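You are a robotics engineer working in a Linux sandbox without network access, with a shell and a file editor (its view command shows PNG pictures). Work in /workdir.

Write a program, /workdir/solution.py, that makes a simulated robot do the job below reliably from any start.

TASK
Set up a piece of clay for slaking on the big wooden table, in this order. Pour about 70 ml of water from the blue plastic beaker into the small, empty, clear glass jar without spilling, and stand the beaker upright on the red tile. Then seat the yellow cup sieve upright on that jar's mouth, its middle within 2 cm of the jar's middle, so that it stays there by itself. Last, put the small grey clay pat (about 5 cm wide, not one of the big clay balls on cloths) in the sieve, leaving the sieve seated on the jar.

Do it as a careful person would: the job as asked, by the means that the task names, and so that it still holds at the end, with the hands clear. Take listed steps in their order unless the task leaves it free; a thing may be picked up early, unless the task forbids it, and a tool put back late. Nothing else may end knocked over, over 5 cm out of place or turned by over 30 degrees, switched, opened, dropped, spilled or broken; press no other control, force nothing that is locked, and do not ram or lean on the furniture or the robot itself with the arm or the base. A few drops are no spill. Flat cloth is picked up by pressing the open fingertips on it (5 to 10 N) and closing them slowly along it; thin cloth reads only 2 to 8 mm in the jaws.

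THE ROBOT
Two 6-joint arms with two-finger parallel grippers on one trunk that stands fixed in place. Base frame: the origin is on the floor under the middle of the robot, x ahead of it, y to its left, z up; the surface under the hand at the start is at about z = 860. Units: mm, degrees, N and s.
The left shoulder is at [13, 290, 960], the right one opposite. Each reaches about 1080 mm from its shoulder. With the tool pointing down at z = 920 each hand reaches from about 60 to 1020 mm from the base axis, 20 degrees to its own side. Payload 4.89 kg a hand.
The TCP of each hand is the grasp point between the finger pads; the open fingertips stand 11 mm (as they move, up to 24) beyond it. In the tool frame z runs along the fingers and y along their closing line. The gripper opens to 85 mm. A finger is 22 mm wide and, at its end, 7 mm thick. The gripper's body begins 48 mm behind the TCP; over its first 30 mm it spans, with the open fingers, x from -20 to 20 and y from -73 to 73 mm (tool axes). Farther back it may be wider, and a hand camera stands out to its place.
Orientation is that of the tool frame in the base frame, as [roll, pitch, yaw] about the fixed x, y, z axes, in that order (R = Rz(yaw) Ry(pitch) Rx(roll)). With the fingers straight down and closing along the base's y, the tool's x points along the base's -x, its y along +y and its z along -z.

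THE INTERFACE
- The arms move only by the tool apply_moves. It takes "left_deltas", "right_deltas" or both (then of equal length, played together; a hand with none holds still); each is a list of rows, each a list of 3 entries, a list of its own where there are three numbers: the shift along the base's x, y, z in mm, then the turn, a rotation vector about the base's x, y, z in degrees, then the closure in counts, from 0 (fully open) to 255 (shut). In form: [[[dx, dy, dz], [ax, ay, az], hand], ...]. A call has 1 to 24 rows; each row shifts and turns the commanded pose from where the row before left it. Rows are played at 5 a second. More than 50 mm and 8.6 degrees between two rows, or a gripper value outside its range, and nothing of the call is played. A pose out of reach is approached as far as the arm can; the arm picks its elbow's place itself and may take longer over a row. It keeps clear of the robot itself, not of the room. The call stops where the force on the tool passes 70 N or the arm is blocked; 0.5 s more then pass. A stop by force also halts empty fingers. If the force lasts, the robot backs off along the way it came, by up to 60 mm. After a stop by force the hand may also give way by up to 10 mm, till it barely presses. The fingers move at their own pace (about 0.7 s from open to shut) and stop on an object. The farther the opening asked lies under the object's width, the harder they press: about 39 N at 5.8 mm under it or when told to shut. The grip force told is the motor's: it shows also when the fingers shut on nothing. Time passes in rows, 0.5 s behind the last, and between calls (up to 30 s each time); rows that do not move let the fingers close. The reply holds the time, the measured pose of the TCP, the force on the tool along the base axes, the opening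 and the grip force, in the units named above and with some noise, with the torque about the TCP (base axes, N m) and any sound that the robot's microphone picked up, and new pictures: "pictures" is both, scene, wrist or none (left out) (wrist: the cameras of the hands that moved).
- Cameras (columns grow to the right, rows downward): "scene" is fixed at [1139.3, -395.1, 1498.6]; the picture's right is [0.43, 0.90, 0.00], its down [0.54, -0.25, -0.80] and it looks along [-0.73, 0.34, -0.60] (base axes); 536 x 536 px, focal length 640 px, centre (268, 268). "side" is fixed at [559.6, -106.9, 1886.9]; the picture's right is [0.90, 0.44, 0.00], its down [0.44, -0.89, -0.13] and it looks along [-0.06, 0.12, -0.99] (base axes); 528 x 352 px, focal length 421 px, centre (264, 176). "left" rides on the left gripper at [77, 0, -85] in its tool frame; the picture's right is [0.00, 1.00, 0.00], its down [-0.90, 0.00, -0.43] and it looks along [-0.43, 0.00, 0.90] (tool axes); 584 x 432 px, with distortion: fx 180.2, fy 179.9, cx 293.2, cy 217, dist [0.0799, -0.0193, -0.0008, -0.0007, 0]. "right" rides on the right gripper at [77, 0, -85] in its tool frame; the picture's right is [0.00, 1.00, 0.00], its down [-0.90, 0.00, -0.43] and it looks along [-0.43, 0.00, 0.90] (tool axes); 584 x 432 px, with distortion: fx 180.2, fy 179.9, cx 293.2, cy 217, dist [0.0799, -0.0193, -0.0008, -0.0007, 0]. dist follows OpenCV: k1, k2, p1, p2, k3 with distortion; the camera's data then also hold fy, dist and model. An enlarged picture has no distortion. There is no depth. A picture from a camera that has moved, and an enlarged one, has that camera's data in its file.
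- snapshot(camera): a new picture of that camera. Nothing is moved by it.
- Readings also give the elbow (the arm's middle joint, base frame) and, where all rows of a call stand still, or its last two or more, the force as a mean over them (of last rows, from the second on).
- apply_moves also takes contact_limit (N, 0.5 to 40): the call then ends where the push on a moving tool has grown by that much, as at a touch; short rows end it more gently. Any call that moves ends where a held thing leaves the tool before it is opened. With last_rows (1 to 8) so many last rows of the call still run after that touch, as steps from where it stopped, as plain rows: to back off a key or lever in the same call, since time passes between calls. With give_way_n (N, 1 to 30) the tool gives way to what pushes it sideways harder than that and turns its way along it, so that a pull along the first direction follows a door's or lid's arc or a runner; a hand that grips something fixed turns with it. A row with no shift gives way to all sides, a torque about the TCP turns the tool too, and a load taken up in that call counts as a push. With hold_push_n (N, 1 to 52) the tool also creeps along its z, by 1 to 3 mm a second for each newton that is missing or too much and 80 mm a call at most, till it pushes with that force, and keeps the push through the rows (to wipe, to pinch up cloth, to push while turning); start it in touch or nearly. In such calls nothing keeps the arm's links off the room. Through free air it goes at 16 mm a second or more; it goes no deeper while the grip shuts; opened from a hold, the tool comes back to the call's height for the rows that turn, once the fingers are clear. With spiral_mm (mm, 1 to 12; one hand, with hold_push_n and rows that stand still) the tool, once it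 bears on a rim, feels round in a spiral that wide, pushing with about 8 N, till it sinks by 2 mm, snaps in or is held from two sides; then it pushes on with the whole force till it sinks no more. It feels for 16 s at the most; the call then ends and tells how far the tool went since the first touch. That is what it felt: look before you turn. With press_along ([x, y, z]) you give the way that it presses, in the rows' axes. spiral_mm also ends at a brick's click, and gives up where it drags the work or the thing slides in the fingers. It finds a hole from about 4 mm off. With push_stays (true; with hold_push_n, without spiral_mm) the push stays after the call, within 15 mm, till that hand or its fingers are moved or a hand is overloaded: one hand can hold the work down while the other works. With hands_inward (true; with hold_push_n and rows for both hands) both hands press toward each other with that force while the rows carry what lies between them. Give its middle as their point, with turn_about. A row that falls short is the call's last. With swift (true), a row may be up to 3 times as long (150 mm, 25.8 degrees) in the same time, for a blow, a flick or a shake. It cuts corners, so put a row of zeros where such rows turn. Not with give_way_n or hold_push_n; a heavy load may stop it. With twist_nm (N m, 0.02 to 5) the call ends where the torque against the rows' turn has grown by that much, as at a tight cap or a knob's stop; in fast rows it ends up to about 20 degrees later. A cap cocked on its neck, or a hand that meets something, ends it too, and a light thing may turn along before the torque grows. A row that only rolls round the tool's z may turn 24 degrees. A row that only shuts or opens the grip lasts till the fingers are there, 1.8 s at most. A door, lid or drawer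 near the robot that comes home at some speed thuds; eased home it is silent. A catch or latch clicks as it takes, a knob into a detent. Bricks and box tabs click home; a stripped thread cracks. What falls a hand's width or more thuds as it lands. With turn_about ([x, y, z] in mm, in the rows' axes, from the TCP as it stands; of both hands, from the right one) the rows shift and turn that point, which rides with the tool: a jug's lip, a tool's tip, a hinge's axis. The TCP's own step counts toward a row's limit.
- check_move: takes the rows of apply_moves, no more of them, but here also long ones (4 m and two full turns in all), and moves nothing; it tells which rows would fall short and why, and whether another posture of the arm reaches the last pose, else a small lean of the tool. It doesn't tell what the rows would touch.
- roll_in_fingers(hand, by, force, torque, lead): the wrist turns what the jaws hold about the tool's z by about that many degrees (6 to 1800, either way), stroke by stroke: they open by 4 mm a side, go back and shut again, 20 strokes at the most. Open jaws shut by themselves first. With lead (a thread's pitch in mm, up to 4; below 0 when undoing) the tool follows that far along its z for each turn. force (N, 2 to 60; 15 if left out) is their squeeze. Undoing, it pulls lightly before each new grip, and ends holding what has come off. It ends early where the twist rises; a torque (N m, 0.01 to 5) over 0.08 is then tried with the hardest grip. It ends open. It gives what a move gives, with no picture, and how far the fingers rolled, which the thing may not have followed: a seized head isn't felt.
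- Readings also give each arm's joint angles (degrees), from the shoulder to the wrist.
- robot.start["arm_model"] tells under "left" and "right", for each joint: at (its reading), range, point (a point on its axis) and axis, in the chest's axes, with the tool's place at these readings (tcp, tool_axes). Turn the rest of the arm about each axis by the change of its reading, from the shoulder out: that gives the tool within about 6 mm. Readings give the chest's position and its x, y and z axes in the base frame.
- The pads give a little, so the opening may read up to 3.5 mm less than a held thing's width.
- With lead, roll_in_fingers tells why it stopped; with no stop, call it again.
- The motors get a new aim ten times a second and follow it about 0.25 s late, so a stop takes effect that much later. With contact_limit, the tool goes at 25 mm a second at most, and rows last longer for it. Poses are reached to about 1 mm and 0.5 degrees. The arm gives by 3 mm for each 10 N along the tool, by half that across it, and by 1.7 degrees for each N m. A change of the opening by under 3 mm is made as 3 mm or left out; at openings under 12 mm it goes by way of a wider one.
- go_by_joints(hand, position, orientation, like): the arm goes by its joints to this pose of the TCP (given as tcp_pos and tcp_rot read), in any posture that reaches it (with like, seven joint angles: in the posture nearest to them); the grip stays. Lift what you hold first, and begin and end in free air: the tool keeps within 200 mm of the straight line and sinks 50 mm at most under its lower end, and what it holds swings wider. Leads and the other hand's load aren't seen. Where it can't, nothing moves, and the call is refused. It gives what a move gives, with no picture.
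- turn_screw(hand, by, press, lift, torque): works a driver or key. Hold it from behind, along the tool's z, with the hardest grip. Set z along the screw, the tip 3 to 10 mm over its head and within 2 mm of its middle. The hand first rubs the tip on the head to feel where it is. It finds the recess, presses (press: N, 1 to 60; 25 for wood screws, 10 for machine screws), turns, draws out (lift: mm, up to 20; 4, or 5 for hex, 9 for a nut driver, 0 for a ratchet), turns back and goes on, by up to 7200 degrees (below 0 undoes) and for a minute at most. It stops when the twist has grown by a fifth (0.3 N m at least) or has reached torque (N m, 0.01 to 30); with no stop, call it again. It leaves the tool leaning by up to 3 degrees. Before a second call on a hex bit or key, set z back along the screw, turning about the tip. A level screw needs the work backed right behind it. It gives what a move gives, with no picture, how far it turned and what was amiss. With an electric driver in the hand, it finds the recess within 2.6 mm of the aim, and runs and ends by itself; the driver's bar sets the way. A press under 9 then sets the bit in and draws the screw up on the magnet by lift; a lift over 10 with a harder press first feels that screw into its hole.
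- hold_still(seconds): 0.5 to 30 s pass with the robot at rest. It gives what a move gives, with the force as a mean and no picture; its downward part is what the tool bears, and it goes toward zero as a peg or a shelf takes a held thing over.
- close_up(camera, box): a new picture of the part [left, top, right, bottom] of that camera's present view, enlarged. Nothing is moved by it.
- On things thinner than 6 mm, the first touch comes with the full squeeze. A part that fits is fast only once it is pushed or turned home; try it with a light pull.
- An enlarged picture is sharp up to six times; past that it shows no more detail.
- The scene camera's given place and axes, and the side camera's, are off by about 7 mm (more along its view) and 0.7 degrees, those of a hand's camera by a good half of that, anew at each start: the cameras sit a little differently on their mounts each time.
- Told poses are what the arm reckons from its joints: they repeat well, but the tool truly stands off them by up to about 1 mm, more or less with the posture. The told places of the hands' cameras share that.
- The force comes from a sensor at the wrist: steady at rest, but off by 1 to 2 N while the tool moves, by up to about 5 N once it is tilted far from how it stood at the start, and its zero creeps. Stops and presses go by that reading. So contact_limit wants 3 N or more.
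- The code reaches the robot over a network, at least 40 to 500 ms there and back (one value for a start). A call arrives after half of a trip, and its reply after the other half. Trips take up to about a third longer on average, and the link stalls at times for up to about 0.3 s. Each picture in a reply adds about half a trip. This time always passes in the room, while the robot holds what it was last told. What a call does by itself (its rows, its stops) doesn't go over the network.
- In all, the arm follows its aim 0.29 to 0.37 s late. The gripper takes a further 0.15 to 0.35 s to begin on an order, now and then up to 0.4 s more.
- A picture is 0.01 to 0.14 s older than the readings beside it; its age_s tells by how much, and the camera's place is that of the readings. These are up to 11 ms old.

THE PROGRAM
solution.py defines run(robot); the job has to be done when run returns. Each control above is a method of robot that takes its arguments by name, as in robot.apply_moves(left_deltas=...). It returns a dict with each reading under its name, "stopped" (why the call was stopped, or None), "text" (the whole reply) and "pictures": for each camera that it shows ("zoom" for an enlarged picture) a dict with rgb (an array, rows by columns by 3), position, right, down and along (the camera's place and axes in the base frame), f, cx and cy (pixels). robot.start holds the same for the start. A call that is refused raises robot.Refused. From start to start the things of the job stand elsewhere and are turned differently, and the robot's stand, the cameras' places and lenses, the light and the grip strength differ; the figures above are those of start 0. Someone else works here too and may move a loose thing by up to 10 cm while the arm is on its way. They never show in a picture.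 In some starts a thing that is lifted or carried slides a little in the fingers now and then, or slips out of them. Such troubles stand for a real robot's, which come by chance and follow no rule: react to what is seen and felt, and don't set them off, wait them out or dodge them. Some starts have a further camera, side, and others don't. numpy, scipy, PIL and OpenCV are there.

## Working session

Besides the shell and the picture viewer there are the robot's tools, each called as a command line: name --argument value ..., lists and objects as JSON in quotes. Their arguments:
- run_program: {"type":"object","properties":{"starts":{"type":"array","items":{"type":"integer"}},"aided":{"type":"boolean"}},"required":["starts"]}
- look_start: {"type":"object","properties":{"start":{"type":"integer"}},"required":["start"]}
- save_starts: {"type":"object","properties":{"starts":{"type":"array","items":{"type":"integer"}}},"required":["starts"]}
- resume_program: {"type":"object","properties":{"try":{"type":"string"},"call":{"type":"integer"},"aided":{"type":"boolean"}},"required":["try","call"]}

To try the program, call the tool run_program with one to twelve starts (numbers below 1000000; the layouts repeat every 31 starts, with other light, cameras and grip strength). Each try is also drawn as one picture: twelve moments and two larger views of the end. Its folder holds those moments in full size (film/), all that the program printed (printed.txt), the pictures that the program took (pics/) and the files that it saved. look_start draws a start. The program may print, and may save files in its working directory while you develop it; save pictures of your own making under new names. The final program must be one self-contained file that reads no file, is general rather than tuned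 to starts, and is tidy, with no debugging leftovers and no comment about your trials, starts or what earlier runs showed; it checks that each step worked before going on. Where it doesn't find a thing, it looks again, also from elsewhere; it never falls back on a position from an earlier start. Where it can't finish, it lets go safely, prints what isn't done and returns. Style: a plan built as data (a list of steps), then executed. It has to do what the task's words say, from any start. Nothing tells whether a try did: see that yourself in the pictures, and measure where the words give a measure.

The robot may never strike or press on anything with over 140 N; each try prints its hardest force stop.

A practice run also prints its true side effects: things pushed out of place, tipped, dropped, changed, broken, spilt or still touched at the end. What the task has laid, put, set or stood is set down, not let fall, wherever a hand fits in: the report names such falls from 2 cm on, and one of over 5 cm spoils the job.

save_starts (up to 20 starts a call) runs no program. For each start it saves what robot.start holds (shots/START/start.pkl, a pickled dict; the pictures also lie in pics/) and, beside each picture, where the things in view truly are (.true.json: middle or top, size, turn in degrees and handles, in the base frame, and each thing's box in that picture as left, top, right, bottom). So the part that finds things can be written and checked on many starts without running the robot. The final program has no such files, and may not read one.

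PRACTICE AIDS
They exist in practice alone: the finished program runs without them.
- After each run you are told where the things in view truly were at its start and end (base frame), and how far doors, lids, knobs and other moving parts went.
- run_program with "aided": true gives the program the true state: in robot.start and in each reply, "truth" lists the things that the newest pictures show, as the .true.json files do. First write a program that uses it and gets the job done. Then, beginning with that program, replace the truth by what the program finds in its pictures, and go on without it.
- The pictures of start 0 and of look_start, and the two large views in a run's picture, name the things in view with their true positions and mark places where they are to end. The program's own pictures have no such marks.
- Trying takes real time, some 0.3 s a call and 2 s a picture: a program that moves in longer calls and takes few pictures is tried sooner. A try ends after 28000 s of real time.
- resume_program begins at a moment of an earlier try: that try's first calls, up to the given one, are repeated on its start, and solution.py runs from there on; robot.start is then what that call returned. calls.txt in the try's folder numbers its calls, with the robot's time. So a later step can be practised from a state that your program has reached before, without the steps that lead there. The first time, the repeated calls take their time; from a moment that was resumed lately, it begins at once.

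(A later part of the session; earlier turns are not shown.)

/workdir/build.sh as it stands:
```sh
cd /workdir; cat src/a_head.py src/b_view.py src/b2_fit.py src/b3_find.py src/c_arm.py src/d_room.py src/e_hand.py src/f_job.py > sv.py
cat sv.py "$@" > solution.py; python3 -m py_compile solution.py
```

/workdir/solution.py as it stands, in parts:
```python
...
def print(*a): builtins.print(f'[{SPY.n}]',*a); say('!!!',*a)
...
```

View /workdir/runs/017_start49/film.png

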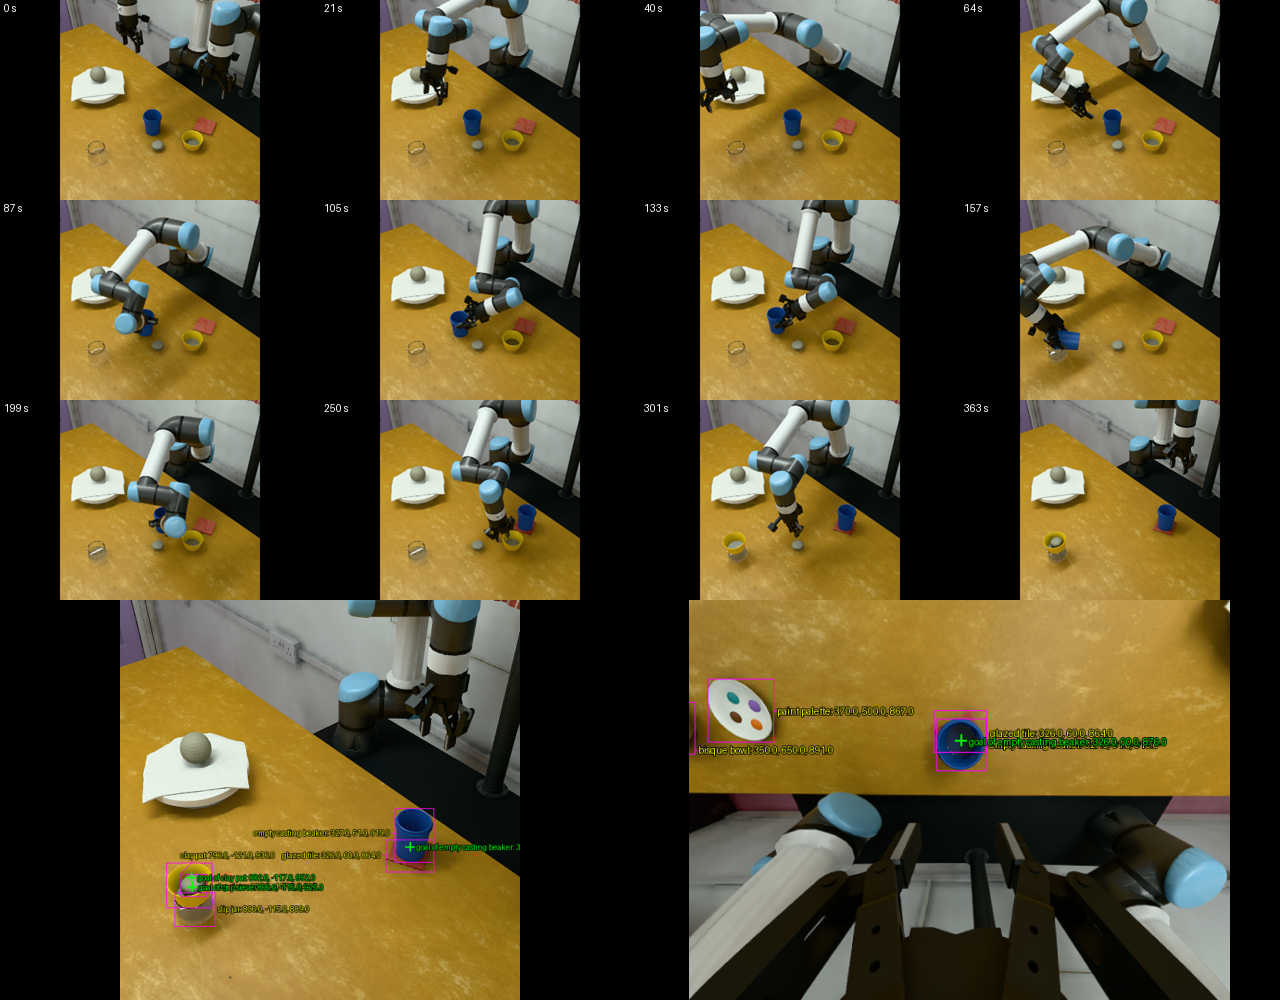

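```bash
cd /workdir; sh build.sh; wc -l solution.py; awk 'length>120 {print FILENAME": "FNR": "length}' solution.py; python3 -m pyflakes solution.py 2>&1 | head; python3 - <<'E'
import ast,re,collections
s=open('/workdir/solution.py').read(); t=ast.parse(s)
defs=set()
for n in ast.walk(t):
    if isinstance(n,(ast.FunctionDef,ast.ClassDef)): defs.add(n.name)
    if isinstance(n,ast.Name) and isinstance(n.ctx,ast.Store): defs.add(n.id)
    if isinstance(n,ast.Attribute) and isinstance(n.ctx,ast.Store): defs.add(n.attr)
    if isinstance(n,ast.arg): defs.add(n.arg)
c=collections.Counter(re.findall(r'[A-Za-z_]\w*',s))
print('once only:',[d for d in defs if c[d]<2])
print(re.findall(r'open\(|truth|pickle|time\.|debug|trial|start \d',s))
E
sed -n '/^# -.* the job/,/    # Holding/p' solution.py
```

```text
1195 solution.py
solution.py: 106: 121
solution.py: 136: 121
solution.py: 137: 122
solution.py: 345: 121
solution.py: 478: 123
solution.py: 970: 126
solution.py: 1048: 123
python3.13: No module named pyflakes
once only: []
['trial', 'trial', 'trial', 'trial', 'trial']
# -------------------------------------------------------------------------------------------- the job

# Poses of the right hand as (x, y, z, heading, pitch); the left hand uses their mirror images.
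PARKING = (468, -610, 1230, 160, 0)
SWEEP = ((470, -470, 1230, 180, 0), (290, -30, 1200, 180, 0), (600, -130, 1180, 270, 0),
         (700, -100, 1150, 180, 15), (600, 20, 1150, 90, 0))
HEADINGS = range(0, 360, 15)

# ways: (cost, the point of the thing aimed at, how far the TCP stays behind it, roll, pitch)
# opening: on the way in; widths: what the jaws read on the thing; release: by how much they open to let go
# sag: how far the thing can slide down in the fingers; tips: by how much it may be tipped when it is put down
Grip = namedtuple("Grip", "ways opening widths release sag tips")
GRIPS = {
    "beaker": Grip([(0, (-8, 0, 64), 0, 0, -50)], 85, (66, 82), 20, 20, (0,)),
    "sieve": Grip([(0, (0, side * 43, 41), 0, -side * 13.2, 0) for side in (1, -1)], 36, (1.2, 9), 26, 30, (0,)),
    "pat": Grip([(abs(pitch) / 3, (0, 0, 14), 15, 0, pitch) for pitch in (10, -10, 22, -22)],
                80, (42, 60), 5, 20, (0, 12, -12)),
}
# The height of a thing's foot over the foot of what bears it.
SEATS = {"tile": 9.0, "jar": 58.0, "sieve": 4.0}
# Open fingers wedge in the sieve's cone unless they let go of the pat this far over the mesh.
PAT_CLEARANCE = 26.0
# A pour is stopped with the water this high over the lip, and accepted this far short of the dose.
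POUR_HEAD = 3.8
DOSE_SLACK = 8.0
# A thing that has slid this far in the fingers is set down and gripped anew.
SLIDE_LIMIT = 9.0


class Job:
    def __init__(self, robot):
        self.room = Room()
        self.places = self.room.places
        self.hand, self.idle = Hand(robot, "right", self.room), Hand(robot, "left", self.room)
        self.hand.other, self.idle.other = self.idle, self.hand
        for hand in (self.hand, self.idle):
            self.room.carve(View(robot.start["pictures"][hand.name], hand.mount))
        self.room.settle()
        self.view = None
        self.astray = set()
        self.held = self.hold = self.first_hold = self.first_gap = None
        self.water = self.water_at_first = None

    # Looking

    def sweep(self):
        """Park the idle arm, look over the whole table and calibrate the working hand's camera on its grain."""
        def go(hand, x, y, z, heading, pitch):
            hand.travel(hand.arm.pose([x, y * hand.arm.side, z], heading * hand.arm.side, 0, pitch))

        go(self.idle, *PARKING)
        views = []
        for station in SWEEP:
            go(self.hand, *station)
            views.append(self.hand.look())
        self.hand.mount, matches = mount_error(views)
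        if matches < 100:
            raise Setback("the table's grain does not show")
        for view in views:
            self.room.carve(view)
        self.room.settle()
        return views

    def survey(self):
        views = self.sweep()
        for name in PROFILES:
            self.search(name, views)
        self.room.settle()

    def search(self, name, views):
        """Try the likeliest places on the whole table."""
        if not any(self.inspect(name, guess) for guess in candidates(views, name, np.array([560, 0, TABLE]), 460)):
            raise Setback(f"the {name} is not to be seen")

    def find(self, name):
        """Find a thing anew: where it was, on the table around there, or anywhere."""
        place = self.places[name]
        if self.inspect(name, place) or place[2] > TABLE + 2 and self.inspect(name, np.r_[place[:2], TABLE, 0, 0]):
            return
        self.put_aside()
        self.search(name, self.sweep())
        raise Setback(f"the {name} had gone from its place")

    def vantages(self, name, guess):
        """Options for looking at a thing from above it or, so that a load stays low, from beside it."""
        hand, top = self.hand, guess[:3] + HEIGHT[name] * UP
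        if not self.held:
            return [(pitch / 3 + abs(side) / 10, hand.arm.pose_of(top - axes @ aim, axes)[None], heading)
                    for heading in HEADINGS for pitch in (0, 15, 30) for side in (0, 80, -80)
                    for axes, aim in [(tool_axes([0, 0, 0, heading, 0, pitch]), (35, side, 220 - abs(side) / 2))]]
        here = np.r_[hand.pose[:4], self.upright_lean()]
        low = hand.carry_height(here)
        poses = np.array([[*(top + reach * bearing(side))[:2], low + rise, heading, *here[4:]]
                          for side in range(0, 360, 30) for reach in range(100, 250, 30)
                          for rise in (0, 30, 60, 90) for heading in HEADINGS])
        hidden = 1 - hand.shown(poses, placed(body_points(name)[::6], guess))
        costs = 100 * hidden + (poses[:, 2] - low) / 3 + np.linalg.norm(poses[:, :2] - here[:2], axis=1) / 20
        options = []
        for k in np.argsort(costs)[:500]:
            if hidden[k] < 0.25:
                pose = hand.arm.pose(poses[k, :3], *poses[k, 3:])
                headroom = [np.r_[pose[:2], low + rise, pose[3:]] for rise in (0, 115)]
                options.append((costs[k], line(pose, *headroom), pose[3]))
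        return options

    def inspect(self, name, guess):
        """Look for a thing near a guess from close by, from up to three sides."""
        options = self.vantages(name, guess)
        for attempt in range(3):
            try:
                path, used = self.hand.choose(options)
            except NoWay:
                if attempt:
                    break
                raise
            self.hand.travel(path[0])
            if self.held:
                self.check_hold()
            if self.spot(name, guess):
                return True
            options = [option for option in options if bearing(option[2]) @ bearing(used) < 0.7]
        return False

    def spot(self, name, guess):
        """Whether the camera shows the thing at or near a guess from where it is; if so, its place is noted."""
        def shows_at(rough):
            self.view = self.close_up(view, name, rough)
            place = locate(self.view, name, rough)
            # The slanting view past a load is the less exact, so it only overrules a place that is clearly wrong.
            if place is not None and not (self.held and np.linalg.norm(place - self.places[name]) < 6):
                self.places[name] = place
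                self.astray.discard(name)
            return place is not None

        view = self.hand.look()
        return shows_at(guess) or any(map(shows_at, candidates([view], name, guess[:3], 140)))

    def close_up(self, view, name, place):
        margin = 14 if self.held == name else 25
        return self.hand.zoom(view, placed(np.vstack([ring(r + margin, z) for r, z in PROFILES[name]]), place))

    def check_place(self, name):
        """Make sure that what shows of a thing beside the held one is where it was last seen."""
        place = self.places[name]
        shown = self.hand.shown(self.hand.pose[None], placed(ring(RADIUS[name], HEIGHT[name]), place))[0]
        if shown > 0.25:
            seen, share = measure(self.close_up(self.hand.look(), name, place), name, place, STANDING)
            if share < 0.45 * shown or np.linalg.norm(seen - place) > 8:
                raise Setback(f"the {name} has moved")
            if share > 0.4:
                self.places[name] = seen

    # Holding
```

```bash
cd /workdir && cat build.sh && wc -l src/*.py solution.py && awk 'length>120 {print FILENAME": "FNR": "length}' src/*.py
```

```text
cd /workdir; cat src/a_head.py src/b_view.py src/b2_fit.py src/b3_find.py src/c_arm.py src/d_room.py src/e_hand.py src/f_job.py > sv.py
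cat sv.py "$@" > solution.py; python3 -m py_compile solution.py
    64 src/a_head.py
    74 src/b2_fit.py
   171 src/b3_find.py
   100 src/b_view.py
   106 src/c_arm.py
    42 src/d_room.py
   187 src/e_hand.py
   451 src/f_job.py
    92 src/x_dev.py
    70 src/x_exp1.py
    38 src/x_exp2.py
    13 src/x_exp3.py
    14 src/x_main1.py
     7 src/x_nopour.py
    12 src/x_resume.py
     6 src/x_t.py
  1195 solution.py
  2642 total
src/b3_find.py: 107: 121
src/b_view.py: 42: 121
src/b_view.py: 72: 121
src/b_view.py: 73: 122
src/c_arm.py: 69: 123
src/f_job.py: 226: 126
src/f_job.py: 304: 123
src/x_dev.py: 19: 160
src/x_dev.py: 34: 327
src/x_dev.py: 42: 134
src/x_dev.py: 50: 325
src/x_dev.py: 60: 134
src/x_dev.py: 68: 173
src/x_dev.py: 75: 162
src/x_exp1.py: 9: 127
src/x_exp1.py: 12: 136
src/x_exp1.py: 40: 124
src/x_exp1.py: 45: 137
src/x_exp1.py: 48: 130
src/x_exp1.py: 57: 123
src/x_exp1.py: 62: 196
src/x_exp2.py: 4: 130
src/x_exp2.py: 24: 158
src/x_exp2.py: 29: 129
src/x_exp2.py: 36: 134
src/x_exp2.py: 37: 154
src/x_exp3.py: 8: 198
src/x_t.py: 6: 130
```

```bash
cd /workdir && sed -n 1,420p solution.py
```

```text
"""Set up clay for slaking: pour 70 ml into the jar, seat the sieve on it, put the clay pat in the sieve.

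Units are mm, degrees and ml.  A tool pose is the 6-vector (x, y, z, heading, roll, pitch): the heading is
the bearing of the hand camera's side of the tool, roll and pitch lean the tool away from straight down.
"""
import contextlib
import itertools
import math
from collections import namedtuple

import cv2
import numpy as np
from scipy import ndimage, optimize
from scipy.spatial.transform import Rotation

TABLE = 860.0
UP = np.array([0.0, 0.0, 1.0])
DOSE = 70.0

# Outlines of the round things, as (radius, height) rings from the foot up.
PROFILES = {
    "beaker": ((35.0, 0.0), (42.8, 88.0), (42.8, 92.2), (39.8, 100.0)),
    "jar": ((40.0, 0.0), (40.0, 45.0), (36.5, 58.0)),
    "sieve": ((35.0, 0.0), (45.8, 46.0)),
    "pat": ((17.0, 0.0), (24.0, 5.0), (26.3, 14.0), (24.0, 23.0), (17.0, 28.0)),
    "tile": ((55.0, 0.0), (55.0, 9.0)),
}
RADIUS = {name: max(r for r, _ in rings) for name, rings in PROFILES.items()}
HEIGHT = {name: rings[-1][1] for name, rings in PROFILES.items()}
TILE_SIDE = 90.0
# A load is carried no higher than this over what lies under it, so that it comes to no harm if it slips.
CARRY = 22.0


class Setback(Exception):
    """A step did not work out."""


class NoWay(Setback):
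    """The working arm cannot get there."""


def bearing(degrees):
    return np.array([math.cos(math.radians(degrees)), math.sin(math.radians(degrees)), 0.0])


def unit(v):
    return v / np.linalg.norm(v, axis=-1, keepdims=True)


def dot(a, b):
    return np.sum(a * b, axis=-1)


def turn(vector):
    return Rotation.from_rotvec(vector, degrees=True).as_matrix()


def swing(a, b):
    """The shortest rotation vector that takes direction a to direction b."""
    axis = np.cross(a, b)
    size = np.linalg.norm(axis)
    return axis * math.degrees(math.atan2(size, a @ b)) / max(size, 1e-9)


# --------------------------------------------------------------------------------------------- seeing

class View:
    """A picture with its camera; the mount's error is a shift and a turn in the camera's own axes."""

    def __init__(self, picture, mount):
        self.rgb = np.ascontiguousarray(picture["rgb"])
        self.focal = np.array([picture["f"], picture.get("fy", picture["f"])])
        self.centre = np.array([picture["cx"], picture["cy"]]) - 0.5
        self.dist = np.array(picture.get("dist", np.zeros(5)), float)
        left, _, right = np.linalg.svd(np.c_[picture["right"], picture["down"], picture["along"]])
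        self.told = np.array(picture["position"], float), left @ right
        self.correct(mount)

    def correct(self, mount):
        position, axes = self.told
        self.position = position + axes @ mount[:3]
        self.axes = axes @ turn(mount[3:])

    def project(self, points):
        local = (points - self.position) @ self.axes
        depth = np.maximum(local[..., 2], 1e-3)
        x, y = local[..., 0] / depth, local[..., 1] / depth
        k1, k2, p1, p2, k3 = self.dist
        q = x * x + y * y
        gain = 1 + q * (k1 + q * (k2 + q * k3))
        pixels = np.stack([x * gain + 2 * p1 * x * y + p2 * (q + 2 * x * x),
                           y * gain + 2 * p2 * x * y + p1 * (q + 2 * y * y)], -1) * self.focal + self.centre
        pixels[q > 4.5] = -1e4
        return pixels

    def sample(self, image, points, outside=0.0):
        pixels = self.project(points)
        return ndimage.map_coordinates(image, [pixels[..., 1], pixels[..., 0]], order=1, cval=outside)

    def top_down(self, image, grid):
        pixels = self.project(grid).astype(np.float32)
        return cv2.remap(image, pixels[..., 0], pixels[..., 1], cv2.INTER_LINEAR)

    def bare_table(self, margin):
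        hue, saturation, value = cv2.split(cv2.cvtColor(cv2.GaussianBlur(self.rgb, (0, 0), 0.8), cv2.COLOR_RGB2HSV_FULL))
        wood = (saturation > 80) & (value > 45) & (hue > 10) & (hue < 55)
        if wood.any():
            wood &= abs(hue - np.median(hue[wood])) < 9
        return cv2.erode(wood.astype(np.uint8), np.ones((margin, margin), np.uint8))


def level_grid(middle, reach, step, z):
    offsets = np.arange(-reach, reach + step / 2, step)
    x, y = np.meshgrid(middle[0] + offsets, middle[1] + offsets, indexing="ij")
    return np.dstack([x, y, np.full_like(x, z)])


def grain_matches(a, b):
    """Rays, in each camera's own axes, to spots of the table's grain that both views show."""
    step, half, slack = 1.5, 16, 10
    grid = level_grid((a.position + b.position) / 2, 390, step, TABLE)
    grains, shown = [], []
    for view in (a, b):
        grey = view.top_down(np.log(view.rgb.astype(np.float32) @ np.float32([0.2, 0.4, 0.4]) + 20), grid)
        grains.append(cv2.GaussianBlur(grey, (0, 0), 1.3) - cv2.GaussianBlur(grey, (0, 0), 6))
        shown.append(view.top_down(view.bare_table(5) * 255, grid) > 200)
    wide = half + slack
    usable = ndimage.minimum_filter(shown[0] & shown[1], 2 * wide + 1, mode="constant")
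    rays = []
    for i, j in np.argwhere(usable[::18, ::18]) * 18:
        score = cv2.matchTemplate(grains[1][i - wide:i + wide + 1, j - wide:j + wide + 1],
                                  grains[0][i - half:i + half + 1, j - half:j + half + 1], cv2.TM_CCOEFF_NORMED)
        u, v = np.unravel_index(score.argmax(), score.shape)
        if score[u, v] > 0.6 and min(u, v) > 0 and max(u, v) < 2 * slack:
            shift = [u + peak_offset(*score[u - 1:u + 2, v]) - slack, v + peak_offset(*score[u, v - 1:v + 2]) - slack, 0]
            rays.append([(grid[i, j] - a.position) @ a.axes, (grid[i, j] + step * np.array(shift) - b.position) @ b.axes])
    return np.reshape(rays, (-1, 2, 3))


def peak_offset(before, at, after):
    return (before - after) / np.minimum(2 * (before + after - 2 * at), -1e-9)


def mount_error(views):
    """The camera mount's error that makes the table's grain agree between the views."""
    pairs = [(a, b, grain_matches(a, b)) for a, b in itertools.combinations(views, 2)]

    def misfit(mount):
        for view in views:
            view.correct(mount)
        parts = [mount[:3] / 4, mount[3:] / 0.4]
        for a, b, rays in pairs:
            spots = []
            for view, ray in ((a, rays[:, 0]), (b, rays[:, 1])):
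                ray = ray @ view.axes.T
                spots.append(view.position[:2] + ray[:, :2] * (TABLE - view.position[2]) / ray[:, 2:])
            parts.append((spots[0] - spots[1]).ravel() / 1.5)
        return np.concatenate(parts)

    mount = optimize.least_squares(misfit, np.zeros(6), loss="soft_l1").x
    misfit(mount)
    return mount, sum(len(rays) for _, _, rays in pairs)


def ring(radius, z, count=72):
    angle = np.linspace(0, 2 * np.pi, count, endpoint=False)
    return np.c_[radius * np.cos(angle), radius * np.sin(angle), np.full(count, z)]


def body_points(name):
    return np.vstack([ring(r, z) for r, z in PROFILES[name]])


def placed(points, place):
    """A thing's own points in the base frame; a place is its foot's middle and its lean about x and y."""
    return place[:3] + points @ turn([place[3], place[4], 0]).T


def lean_of(place):
    return math.hypot(place[3], place[4])


def silhouette(view, points, place, count=120):
    """Evenly spaced points of a convex thing, in its own frame, that make up its outline in a view."""
    pixels = view.project(placed(points, place))
    hull = cv2.convexHull(pixels.astype(np.float32), returnPoints=False)[:, 0]
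    hull = np.r_[hull, hull[0]]
    run = np.r_[0, np.cumsum(np.linalg.norm(np.diff(pixels[hull], axis=0), axis=1))]
    even = np.linspace(0, run[-1], count, endpoint=False)
    return np.array([np.interp(even, run, column) for column in points[hull].T]).T


def find_edges(view, image, curve, slack, least, line_width=None):
    """Where the image falls outward across a closed curve, or shows a dark line: pixels, normals, which were found."""
    pixels = view.project(curve)
    along = np.roll(pixels, -1, axis=0) - np.roll(pixels, 1, axis=0)
    normals = unit(along[:, ::-1] * [1, -1] + 1e-9)
    normals *= np.sign(np.sum(normals * (pixels - pixels.mean(axis=0))))
    scale = view.focal[0] / np.median((curve - view.position) @ view.axes[:, 2])
    blur = max(1.0, 0.35 * (line_width or 1.0) * scale)
    reach = math.ceil(slack * scale) + 1
    pad = math.ceil(4 * blur)
    offsets = np.arange(-reach - pad, reach + pad + 1)
    spots = pixels[:, None] + offsets[:, None] * normals[:, None]
    profile = ndimage.map_coordinates(image, [spots[..., 1], spots[..., 0]], order=1, cval=np.nan)
    if line_width:
        strength = ndimage.gaussian_filter1d(profile, blur, order=2) * blur ** 2 * 2
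    else:
        strength = -ndimage.gaussian_filter1d(profile, blur, order=1) * blur * 2.5
    strength = np.nan_to_num(strength[:, pad:-pad])
    index = np.arange(len(curve))
    best = np.argmax(strength[:, 1:-1], axis=1) + 1
    around = [strength[index, best + k] for k in (-1, 0, 1)]
    found = (around[1] > least) & (around[1] >= np.maximum(around[0], around[2]))
    shift = best - reach + np.where(found, peak_offset(*around), 0)
    return pixels + shift[:, None] * normals, normals / scale, found


def fit_curves(view, curves_at, guess, spread, slacks):
    """Fit a model's curves to a view's edges.  Returns the values and, for each curve, the share that agrees.

    curves_at(values) lists (curve as a function of the values, image, least edge strength, line width).
    """
    values = guess = np.array(guess, float)
    for slack in slacks:
        edges = [(curve, *find_edges(view, image, curve(values), slack, least, width))
                 for curve, image, least, width in curves_at(values)]

        def misses(trial):
            return [dot(view.project(curve(trial)) - pixels, normals)[found] for curve, pixels, normals, found in edges]

        def costs(trial):
            miss = np.concatenate(misses(trial)) * 8 / slack
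            return np.r_[np.sign(miss) * np.sqrt(np.log1p(miss * miss)) * slack / 8, (trial - guess) / spread * 0.5]

        values = optimize.least_squares(costs, values, x_scale=spread, max_nfev=25).x
    return values, [np.sum(abs(miss) < 0.6 * slacks[-1]) / len(edge[3]) for miss, edge in zip(misses(values), edges)]


def tints(view):
    """For each thing an image that is high on it; the glass jar shows only as its rim's dark line."""
    red, green, blue = cv2.split(cv2.GaussianBlur(view.rgb.astype(np.float32), (0, 0), 0.7))
    return {"beaker": (blue - red) / (blue + red + 30),
            "water": np.minimum(red, green) / (blue + 8),
            "tile": (red + blue - 2 * green) / (red + green + blue + 30),
            "sieve": (green - blue) * (1 / (abs(red - blue) + 20) + 0.5 / (green + blue + 20)),
            "pat": blue / (red + 8),
            "jar": np.log(red + 20)}


def ramp(image, low, high):
    return np.clip((image - low) / (high - low), 0, 1).astype(np.float32)


def redness(tint):
    return ramp(tint["tile"], 0.03, 0.1) * ramp(tint["beaker"], 0.0, -0.1) * ramp(tint["jar"], 4.0, 4.4)


def likeness(view, name, grid):
    """How much a view looks like the thing standing on each spot of a level grid."""
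    offsets = np.arange(-90, 91, grid[1, 0, 0] - grid[0, 0, 0])
    distance = np.hypot(*np.meshgrid(offsets, offsets))

    def mean(image, height, inner, outer):
        kernel = ((distance >= inner) & (distance <= outer)).astype(np.float32)
        return cv2.filter2D(view.top_down(image, grid + height * UP), -1, kernel / kernel.sum())

    tint = tints(view)
    wood = view.bare_table(1).astype(np.float32)
    lit = ramp(tint["jar"], 3.8, 4.2)
    grey = ramp(tint["pat"], 0.5, 0.65) * ramp(tint["pat"], 1.3, 1.1) * ramp(tint["tile"], 0.1, 0.05) * lit
    yellow = ramp(tint["sieve"] - np.median(tint["sieve"][wood > 0]), 0.06, 0.14) * ramp(tint["pat"], 0.5, 0.35) * lit
    if name == "beaker":
        blue = ramp(tint["beaker"], 0.0, 0.3)
        return (mean(blue, 92, 0, 42) + mean(blue, 0, 0, 35)) / 2 - mean(blue, 46, 70, 90) / 2
    if name == "tile":
        return mean(redness(tint), 9, 0, 50) - mean(redness(tint), 9, 68, 85)
    if name == "sieve":
        cover = (mean(yellow, 46, 34, 45) + mean(yellow + grey, 46, 0, 45) + mean(yellow + grey, 0, 0, 35)) / 3
        return np.minimum(cover, 2 * mean(yellow, 46, 0, 45)) - mean(yellow + grey, 23, 60, 75) / 2
    if name == "pat":
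        return mean(grey, 14, 0, 25) - 2 * mean(grey + yellow, 14, 34, 46)
    dark = ramp(cv2.morphologyEx(tint["jar"], cv2.MORPH_BLACKHAT, np.ones((7, 7))), 0.03, 0.25)
    contrast = mean(dark, 57.5, 33.5, 36.5) - np.maximum(mean(dark, 57.5, 41, 47), mean(dark, 57.5, 23, 29))
    return contrast * ramp(mean(wood, 57.5, 0, 55), 0.2, 0.5)


def candidates(views, name, middle, reach):
    """The likeliest places of a thing around a spot and at its height, best first."""
    grid = level_grid(middle, reach + 90, 2.0, middle[2])
    score = sum(np.maximum(likeness(view, name, grid), 0) ** 2 for view in views)
    score[(np.linalg.norm(grid - middle, axis=-1) > reach) | (grid[..., 0] < 150)] = 0
    found = []
    while len(found) < 3 and score.max() > 0.03:
        found.append(grid.reshape(-1, 3)[score.argmax()])
        score[np.linalg.norm(grid - found[-1], axis=-1) < 70] = 0
    return [np.r_[foot, 0, 0] for foot in found]


# How far a place may differ from its guess: for a thing upright at a known height, one that leans, and one held.
STANDING = np.array([10, 10, 0.03, 0.03, 0.03])
LEANING = np.array([10, 10, 2, 5, 5])
LOOSE = np.array([10, 10, 10, 3, 3])
EDGE_STRENGTH = {"beaker": 0.15, "sieve": 0.05, "pat": 0.1}


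def outline(view, name, tint, place):
    """The curve by which a round thing is measured, as fit_curves takes it."""
    if name == "jar":
        return lambda values: placed(ring(34.9, 57.5, 120), values), tint[name], 0.15, 2.0
    points = silhouette(view, body_points(name), place)
    return lambda values: placed(points, values), tint[name], EDGE_STRENGTH[name], None


def measure_tile(view, guess):
    red = redness(tints(view))
    square = ring(1.0, 0.0, 120)
    square *= TILE_SIDE / 2 / abs(square).max(axis=1, keepdims=True)

    def curves(_):
        return [(lambda v: square @ turn(v[2] * UP).T + [v[0], v[1], TABLE + HEIGHT["tile"] - 2], red, 0.3, None)]

    fits = [fit_curves(view, curves, [*guess[:2], angle], np.full(3, 10), (14, 8, 4, 3)) for angle in range(0, 90, 15)]
    values, (share,) = max(fits, key=lambda fit: fit[1])
    return np.r_[values[:2], guess[2:]], share


def measure(view, name, guess, spread):
    """A thing's exact place near a guess, and the share of its outline that the view bears out."""
    if name == "tile":
        return measure_tile(view, guess)
    tint = tints(view)
    fits = [fit_curves(view, lambda values: [outline(view, name, tint, values)], guess, spread, slacks)
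            for slacks in ((5, 3, 2), (14, 8, 4, 2))]
    place, (share,) = max(fits, key=lambda fit: fit[1])
    return place, share


def locate(view, name, guess):
    """A thing's place near a guess, or None.  The sieve is also known when it leans on the jar or lies on its side."""
    enough = 0.4 if name == "jar" else 0.6
    place, share = measure(view, name, guess, LEANING if lean_of(guess) > 1 else STANDING)
    if name == "sieve" and share < enough:
        lying = [np.r_[guess[:3] - 23 * bearing(way) + 36 * UP, 82 * bearing(way + 90)[:2]] for way in range(0, 360, 30)]
        fits = [measure(view, name, other, LEANING) for other in (lying if guess[2] < TABLE + 2 else [guess])]
        place, share = max(fits, key=lambda fit: fit[1])
    return place if share >= enough else None


def holds_pat(view, sieve):
    """Whether the pat's shaded edge shows as a dark ring on the sieve's evenly grey mesh."""
    grid = level_grid(sieve, 50, 0.5, sieve[2] + 4)
    light = cv2.GaussianBlur(view.top_down(tints(view)["jar"], grid), (0, 0), 1)
    dark = cv2.morphologyEx(light, cv2.MORPH_BLACKHAT, cv2.getStructuringElement(cv2.MORPH_ELLIPSE, (41, 41)))
    return np.percentile(dark[np.linalg.norm(grid[..., :2] - sieve[:2], axis=-1) < 28], 95) > 0.2


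# ---------------------------------------------------------------------------------------------- water

BEAKER_FLOOR = 3.0
LIP_RADIUS = 38.5
# The beaker's inner radius at its foot, and its growth with the height.
BORE, TAPER = 31.75, 0.05


def water_line(place, depth):
    """Where a level water surface, `depth` over the middle of the beaker's foot, meets the beaker's wall."""
    rim, up = ring(1.0, 0.0, 90), turn([place[3], place[4], 0])[2]
    z = np.maximum((depth - BORE * (rim @ up)) / (up[2] + TAPER * (rim @ up)), BEAKER_FLOOR)[:, None]
    return placed(rim * (BORE + TAPER * z) + z * UP, place)


def volume_at(tilt, depth):
    """The water under such a surface in the tilted beaker."""
    z = np.linspace(BEAKER_FLOOR, HEIGHT["beaker"], 400)
    r, (cos, sin, _) = BORE + TAPER * z, bearing(max(tilt, 1))
    edge = np.clip((z * cos - depth) / (r * sin), -1, 1)
    return np.mean(r * r * (np.arccos(edge) - edge * np.sqrt(1 - edge * edge))) * np.ptp(z) / 1000


def lip_height(tilt):
    return bearing(tilt) @ [HEIGHT["beaker"], -BORE - TAPER * HEIGHT["beaker"], 0]


def tilt_for(volume, head):
    """The tilt at which so much water stands `head` over the lip."""
    tilts = np.arange(5.0, 100.0, 0.5)
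    return np.interp(-volume, [-volume_at(tilt, lip_height(tilt) + head) for tilt in tilts], tilts)


def gauge(view, guess):
    """The held beaker's place, the share of its outline that shows and, if that can be read, its water.

    Seen from above the outline does not tell the beaker's lean, but outline and water line together do.
    """
    tint = tints(view)
    place, share = measure(view, "beaker", guess, np.r_[LOOSE[:3], STANDING[3:]])

    def curves(values):
        return [outline(view, "beaker", tint, values), (lambda v: water_line(v, v[5]), tint["water"], 0.08, None)]

    depths = np.linspace(bearing(lean_of(place)) @ [BEAKER_FLOOR, -15, 0], lip_height(lean_of(place)) * 0.85, 80)
    wet = np.array([np.mean(np.minimum(view.sample(tint["water"], water_line(place, z)), 0.3)) for z in depths])
    depth = depths[np.argmax(wet < (wet.max() + wet.min()) / 2)]
    values, shares = fit_curves(view, curves, np.r_[place, depth], np.r_[LOOSE, 20], (14, 10, 7, 4, 2))
    if shares[1] < 0.5:
        return place, share, None
    return values[:5], max(share, shares[0]), volume_at(lean_of(values), values[5]) if lean_of(values) < 15 else None

# ------------------------------------------------------------------------------------ arms and motion

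TOOL_DOWN = np.diag([1.0, -1.0, -1.0])
COLUMN = np.array([[-70.0, 0.0, z, 45.0] for z in range(860, 1500, 50)])
FINGER_BALLS = np.array([[0, side * y, z, r] for side in (1, -1)
                         for y, z, r in ((46, 2, 13), (48, -18, 14), (60, -40, 16), (59, -66, 17))], float)
HAND_BALLS = np.array([[0, 0, -88, 36], [0, 0, -120, 40], [0, 0, -160, 42], [0, 0, -200, 42], [0, 0, -242, 45],
                       [0, 0, -275, 42], [77, 0, -90, 25], [-42, 0, -92, 24]], float)
GRIPPER_CORNERS = np.array([[a * x, b * y, z] for a in (1, -1) for b in (1, -1)
                            for x, y, z in ((11, 55, 18), (20, 73, -48), (20, 40, -70))], float)
```

```bash
cd /workdir && sed -n 420,760p solution.py
```

```text
                            for x, y, z in ((11, 55, 18), (20, 73, -48), (20, 40, -70))], float)


def tool_axes(poses):
    poses = np.asarray(poses, float)
    zero = np.zeros_like(poses[..., 3])
    heading = turn(np.stack([zero, zero, poses[..., 3]], -1))
    return heading @ turn(np.stack([poses[..., 4], poses[..., 5], zero], -1)) @ TOOL_DOWN


def shifted(pose, shift):
    return np.r_[pose[:3] + shift, pose[3:]]


def backed(pose, distance):
    """The pose drawn back along the fingers."""
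    return shifted(pose, -distance * tool_axes(pose)[:, 2])


def line(*poses):
    """A finely sampled path through the poses."""
    path = [poses[0]]
    for a, b in zip(poses, poses[1:]):
        count = math.ceil(max(np.linalg.norm((b - a)[:3]) / 20, np.linalg.norm((b - a)[3:]) / 5, 1))
        path.extend(np.linspace(a, b, count + 1)[1:])


class Arm:
    """Closed-form kinematics of one arm in its elbow-up posture, with its links as balls."""

    def __init__(self, start, name):
        model = start["arm_model"][name]
        point, axis = np.array(model["point"]), np.array(model["axis"])
        self.name = name
        self.side = axis[0][2]
        self.base = point[0] + start["chest position"]
        self.ranges = np.array(model["range"])[[1, 3, 4, 6]] + [[4, -4], [10, -8], [6, -6], [6, -6]]
        self.upper = np.linalg.norm(np.cross(point[3] - point[1], axis[1]))
        self.fore = np.linalg.norm(point[4] - point[3])
        self.offset = (point[5] - point[0]) @ axis[1]
        link = (point[6] - point[5]) @ axis[5]
        self.link = abs(link)
        self.tool = np.linalg.norm(model["tcp"] - point[5] - link * axis[5])

    def solve(self, position, axes):
        """For many tool poses: whether each is in reach, the plane's bearing, the last joint, the links' balls."""
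        x, z = axes[:, :, 0], axes[:, :, 2]
        wrist = position - self.tool * z
        out = wrist - self.base
        span = np.hypot(out[:, 0], out[:, 1])
        plane = np.arctan2(out[:, 1], out[:, 0]) - np.arcsin(np.clip(self.offset / span, -1, 1))
        ahead = np.c_[np.cos(plane), np.sin(plane), 0 * plane]
        across = np.cross(UP, ahead)
        link = unit(np.cross(z, across))
        knee = wrist - self.link * link
        end = knee - self.offset * across
        r, h = dot(end - self.base, ahead), (end - self.base)[:, 2]
        bend = np.arccos(np.clip((r * r + h * h - self.upper ** 2 - self.fore ** 2) / (2 * self.upper * self.fore), -1, 1))
        lift = np.arctan2(r, h) - np.arctan2(self.fore * np.sin(bend), self.upper + self.fore * np.cos(bend))
        flex = lift + bend + np.pi / 2 - np.arctan2(dot(link, ahead), link[:, 2])
        twist = np.arctan2(dot(np.cross(x, link), z), -dot(link, x))
        joints = np.degrees(np.c_[lift, bend, flex, twist])
        reached = np.all((joints > self.ranges[:, 0]) & (joints < self.ranges[:, 1]), axis=1)
        reached &= (span > abs(self.offset) + 90) & (abs(dot(z, across)) < 0.93) & (abs(plane) < 1.6)
        elbow = self.base + self.upper * (ahead * np.sin(lift)[:, None] + UP * np.cos(lift)[:, None])

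        def balls(a, b, count, radius):
            centres = np.linspace(a, b, count, axis=1)
            return np.dstack([centres, np.full(centres.shape[:2], radius)])

        shoulder = self.base + 0 * elbow
        upper = np.hstack([balls(shoulder - 80 * UP, shoulder, 2, 70), balls(shoulder, elbow, 8, 60)
                           + np.c_[self.offset * across, 0 * span][:, None]])
        wrists = np.hstack([balls(wrist - 50 * link, knee - 35 * link, 3, 44),
                            balls(knee, end - 25 * self.side * across, 4, 45)])
        return reached, np.degrees(plane), joints[:, 3], upper, balls(elbow, end, 9, 43), wrists

    def pose_of(self, position, axes):
        """The pose vector of a tool frame, its heading unwrapped to the last joint's range."""
        lean = swing(-UP, axes[:, 2])
        x = turn(-lean) @ axes[:, 0]
        heading = math.degrees(math.atan2(x[1], x[0]))
        _, plane, twist, *_ = self.solve(position[None], axes[None])
        heading += 360 * round((plane[0] + 180 - twist[0] - heading) / 360)
        return np.r_[position, heading, (turn(-heading * UP) @ lean)[:2]]

    def pose(self, position, heading, roll=0.0, pitch=0.0):
        return self.pose_of(np.asarray(position, float), tool_axes([0, 0, 0, heading, roll, pitch]))


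def gaps_between(a, b):
    """The least gap between two sets of balls, pose by pose."""
    distance = np.linalg.norm(a[:, :, None, :3] - b[:, None, :, :3], axis=-1)
    return (distance - a[:, :, None, 3] - b[:, None, :, 3]).min(axis=(1, 2))


class Room:
    """What stands on the table: the job's things as cylinders, all else as a hull carved from the views."""

    CELL = 10.0
    CORNER = np.array([190.0, -850.0, TABLE + 10])
    SHAPE = (90, 170, 20)

    def __init__(self):
        self.places = {}
        self.unseen = np.ones(self.SHAPE, bool)
        self.cells = self.CORNER + self.CELL * np.moveaxis(np.indices(self.SHAPE), 0, -1)
        self.field = None

    def carve(self, view):
        """Cells through which a view shows bare table are empty."""
        self.unseen[self.unseen] = view.sample(view.bare_table(3).astype(np.float32), self.cells[self.unseen]) < 0.9

    def settle(self):
        """Turn the hull into a distance field, leaving out the job's things and what has no support."""
        for name, place in self.places.items():
            self.unseen[np.linalg.norm(self.cells[:, :, 0, :2] - place[:2], axis=-1) < RADIUS[name] + 25] = False
        solid = self.unseen.copy()
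        solid[:, :, 0] = ndimage.binary_opening(solid[:, :, 0], np.ones((2, 2)))
        for k in range(1, self.SHAPE[2]):
            solid[:, :, k] &= ndimage.binary_dilation(solid[:, :, k - 1], iterations=2)
        solid = np.pad(solid, ((0, 0), (0, 0), (0, 15)))
        self.field = ndimage.distance_transform_edt(~solid) * self.CELL - self.CELL / 2

    def gaps(self, balls, ignore=()):
        """The gap between each ball and the nearest thing other than the table."""
        index = (balls[..., :3] - self.CORNER) / self.CELL
        inside = np.clip(index, 0, np.array(self.field.shape) - 1)
        gap = ndimage.map_coordinates(self.field, np.moveaxis(inside, -1, 0), order=1)
        gap = np.hypot(np.maximum(gap, 0), np.linalg.norm(index - inside, axis=-1) * self.CELL)
        for name, foot in self.places.items():
            if name not in ignore:
                beside = np.linalg.norm(balls[..., :2] - foot[:2], axis=-1) - RADIUS[name]
                above = balls[..., 2] - foot[2] - HEIGHT[name]
                gap = np.minimum(gap, np.hypot(np.maximum(beside, 0), np.maximum(above, 0)))
        return gap - balls[..., 3]


class Hand:
    """One arm with its camera: plans collision-free paths, plays them and takes pictures."""

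    # Paces, as the most that a row shifts and turns.
    BRISK, CARRYING, TIPPING, POURING = (45.0, 8.0), (18.0, 6.0), (28.0, 7.0), (20.0, 3.0)
    SLOW, GENTLE, CREEP = (10.0, 3.0), (2.5, 1.0), (1.0, 1.0)

    def __init__(self, robot, name, room):
        self.robot, self.name, self.room = robot, name, room
        self.arm = Arm(robot.start, name)
        self.reply = robot.start
        self.closure = 0
        self.mount = np.zeros(6)
        self.other = None
        self.load = np.zeros((0, 4))
        (position, axes), picture = self.frame, robot.start["pictures"][name]
        in_tool = {key: picture[key] @ axes for key in ("right", "down", "along")}
        self.eye = View({**picture, **in_tool, "position": (picture["position"] - position) @ axes}, self.mount)

    def reading(self, key):
        return np.array(self.reply[f"{self.name}_{key}"], float)

    @property
    def gap(self):
        return float(self.reading("finger_gap"))

    @property
    def frame(self):
        return self.reading("tcp_pos"), Rotation.from_euler("xyz", self.reading("tcp_rot"), degrees=True).as_matrix()

    @property
    def pose(self):
        return self.arm.pose_of(*self.frame)

    def carry_height(self, pose):
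        """The TCP's height at which the load, leaning as in a pose, just clears the table."""
        return TABLE + CARRY - np.min(self.load[:, :3] @ tool_axes(pose)[2] - self.load[:, 3] + 2)

    def shown(self, poses, points):
        """For each pose, the share of the points that the camera would show past the gripper and its load."""
        free = np.ones(self.eye.rgb.shape[:2], np.float32)
        for part in (GRIPPER_CORNERS, self.load[:, :3]):
            cover = cv2.convexHull(self.eye.project(part).astype(np.int32))
            cv2.polylines(cv2.fillConvexPoly(free, cover, 0), [cover], True, 0, 20)
        return self.eye.sample(free, (points - poses[:, None, :3]) @ tool_axes(poses)).mean(axis=1)

    def balls(self, poses):
        """Whether a path is in reach, and balls that cover the arm's parts, the gripper, the fingers and the load."""
        position, axes = poses[:, :3], tool_axes(poses)
        reached, _, twist, upper, fore, wrists = self.arm.solve(position, axes)

        def carried(local):
            centres = position[:, None] + local[:, :3] @ axes.transpose(0, 2, 1)
            return np.dstack([centres, np.broadcast_to(local[:, 3], centres.shape[:2])])

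        reached = reached.all() and np.all(abs(np.diff(twist)) < 90)
        return reached, upper, fore, wrists, carried(HAND_BALLS), carried(FINGER_BALLS), carried(self.load)

    def clearance(self, path, near=()):
        """The least gap along a path, very negative if it is out of reach; the gripper may come close to `near`."""
        reached, upper, fore, wrists, gripper, fingers, load = self.balls(path)
        if not reached:
            return -1000.0
        body, front = np.hstack([wrists, gripper]), np.hstack([wrists, gripper, fingers, load])
        other = np.hstack([*self.other.balls(self.other.pose[None])[1:], COLUMN[None]])
        return min(self.room.gaps(np.hstack([fore, wrists])).min(),
                   self.room.gaps(gripper, near).min(),
                   self.room.gaps(np.hstack([fingers, load]), near).min() + 10,
                   np.min(body[..., 2] - body[..., 3]) - TABLE,
                   np.min(fingers[..., 2] - fingers[..., 3]) - TABLE + 20,
                   np.min(load[..., 0], initial=math.inf) - Room.CORNER[0] + 25,
                   gaps_between(front, upper).min() - 10,
                   gaps_between(np.hstack([upper, fore, front]), other).min() - 20)

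    def way_to(self, goal):
        """The lowest roomy path that swings round the arm's base, or None.  A load goes round things, not over."""
        start, loaded = self.pose, len(self.load) > 0
        level = line(start, goal)
        ends = level[[0, -1], :2] - self.arm.base[:2]
        span = np.linspace(*np.linalg.norm(ends, axis=1), len(level))
        angle = np.linspace(*np.arctan2(ends[:, 1], ends[:, 0]), len(level))
        arc = self.arm.base[:2] + span[:, None] * np.c_[np.cos(angle), np.sin(angle)]
        bow = np.outer(1 - np.linspace(-1, 1, len(level)) ** 2, unit((ends[1] - ends[0])[::-1] * [1, -1] + 1e-9))
        heights = np.full(len(level), self.carry_height(start)) if loaded else level[:, 2].copy()
        high = max(start[2], goal[2]) - heights.min()
        rises = [rise for rise in sorted({0, 25, 50, 80, 115, 150, high}) if not (loaded and 0 < rise < high)]
        detours = sorted(range(-210, 211, 35), key=abs) if loaded else [0]
        at_start = self.clearance(start[None])
        roomy = min(24 if loaded else 33, at_start - 5, self.clearance(goal[None]) - 5)
        best, best_gap = None, min(5, at_start - 2) - 3
        for rise, detour in itertools.product(rises, detours):
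            level[:, :3] = np.c_[arc + detour * bow, np.maximum(heights, heights.min() + rise)]
            path = line(start, *level, goal)
            gap = self.clearance(path)
            if gap > min(best_gap + 3, max(roomy, 5)):
                best, best_gap = path, gap
                if gap > roomy:
                    break
        return best

    def travel(self, goal):
        path = self.way_to(goal)
        if path is None:
            raise NoWay(f"the {self.name} arm has no free way")
        self.follow(path, self.CARRYING if len(self.load) else self.BRISK)

    def choose(self, options, near=()):
        """Of (cost, path, label) options, the roomiest and handiest whose start the hand can get to."""
        heading = self.pose[3]
        rated = [(self.clearance(path, near), cost + abs(path[0, 3] - heading) / 40, path, label)
                 for cost, path, label in options]
        for gap, _, path, label in sorted(rated, key=lambda option: option[1] - min(option[0], 35))[:20]:
            if gap > 3 and self.way_to(path[0]) is not None:
                return path, label
        raise NoWay(f"the {self.name} arm has no room for the move")

    def rows(self, path, pace):
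        """Calls of at most 24 rows along a path, each easing in and out."""
        turns = Rotation.from_matrix(tool_axes(path))
        steps = np.maximum(np.linalg.norm(np.diff(path[:, :3], axis=0), axis=1) / pace[0],
                           np.degrees((turns[1:] * turns[:-1].inv()).magnitude()) / pace[1])
        clock = np.r_[0, np.cumsum(steps + 1e-9)]
        calls = math.ceil(clock[-1] / 21)
        count = math.ceil(clock[-1] / calls) + 2
        speed = np.minimum(np.minimum(np.arange(count), np.arange(count)[::-1]) + 1, 3)
        if speed.max() / speed.sum() * clock[-1] / calls > 1:
            speed = np.ones(count)
        for k in range(calls):
            times = (k + np.r_[0, np.cumsum(speed)] / speed.sum()) * clock[-1] / calls
            poses = np.array([np.interp(times, clock, column) for column in path.T]).T
            turns = Rotation.from_matrix(tool_axes(poses))
            yield [[shift.tolist(), rotation.tolist(), self.closure] for shift, rotation in
                   zip(np.diff(poses[:, :3], axis=0), (turns[1:] * turns[:-1].inv()).as_rotvec(degrees=True))]

    def play(self, rows, **options):
        self.reply = self.robot.apply_moves(**{f"{self.name}_deltas": rows}, pictures="none", **options)
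        return self.reply["stopped"]

    def follow(self, path, pace):
        for rows in self.rows(path, pace):
            stopped = self.play(rows)
            if stopped:
                raise Setback(stopped)
        if np.linalg.norm(self.frame[0] - path[-1, :3]) > 8:
            raise Setback(f"the {self.name} hand fell short of its aim")

    def move(self, goal, pace):
        self.follow(line(self.pose, goal), pace)

    def feel(self, goal, pace, force):
        """Go straight toward a pose until something pushes back; returns the way that is left."""
        for rows in self.rows(line(self.pose, goal), pace):
            if self.play(rows, contact_limit=force):
                break
        return np.linalg.norm(self.frame[0] - goal[:3])

    def back_off(self):
        """Draw the empty hand back along its fingers, as far as it reaches."""
        for distance in (100, 70, 40):
            path = line(self.pose, backed(self.pose, distance))
            if self.balls(path)[0]:
                self.follow(path, self.SLOW)
                return

    def grip(self, gap):
        """Drive the fingers toward an opening and return the one they come to."""
        self.closure = int(np.clip(round(255 * (1 - gap / 85.0)), 0, 255))
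        self.play([[[0, 0, 0], [0, 0, 0], self.closure]] * 3)
        return self.gap

    def rest(self, seconds):
        self.reply = self.robot.hold_still(seconds=seconds)

    def look(self):
        self.rest(0.5)
        return View(self.robot.snapshot(camera=self.name)["pictures"][self.name], self.mount)

    def zoom(self, view, points):
        """An enlarged picture of the part of the present view that holds the points."""
        size = np.array(view.rgb.shape[1::-1], float)
        pixels = np.clip(view.project(points).reshape(-1, 2), 0, size)
        half = size * np.clip(np.max(np.ptp(pixels, axis=0) / size), 1 / 6, 1) / 2
        middle = np.clip((pixels.min(axis=0) + pixels.max(axis=0)) / 2, half, size - half)
        box = [int(round(edge)) for edge in (*(middle - half), *(middle + half))]
        return View(self.robot.close_up(camera=self.name, box=box)["pictures"]["zoom"], self.mount)



# -------------------------------------------------------------------------------------------- the job

# Poses of the right hand as (x, y, z, heading, pitch); the left hand uses their mirror images.
PARKING = (468, -610, 1230, 160, 0)
SWEEP = ((470, -470, 1230, 180, 0), (290, -30, 1200, 180, 0), (600, -130, 1180, 270, 0),
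         (700, -100, 1150, 180, 15), (600, 20, 1150, 90, 0))
HEADINGS = range(0, 360, 15)

# ways: (cost, the point of the thing aimed at, how far the TCP stays behind it, roll, pitch)
# opening: on the way in; widths: what the jaws read on the thing; release: by how much they open to let go
# sag: how far the thing can slide down in the fingers; tips: by how much it may be tipped when it is put down
Grip = namedtuple("Grip", "ways opening widths release sag tips")
GRIPS = {
    "beaker": Grip([(0, (-8, 0, 64), 0, 0, -50)], 85, (66, 82), 20, 20, (0,)),
```

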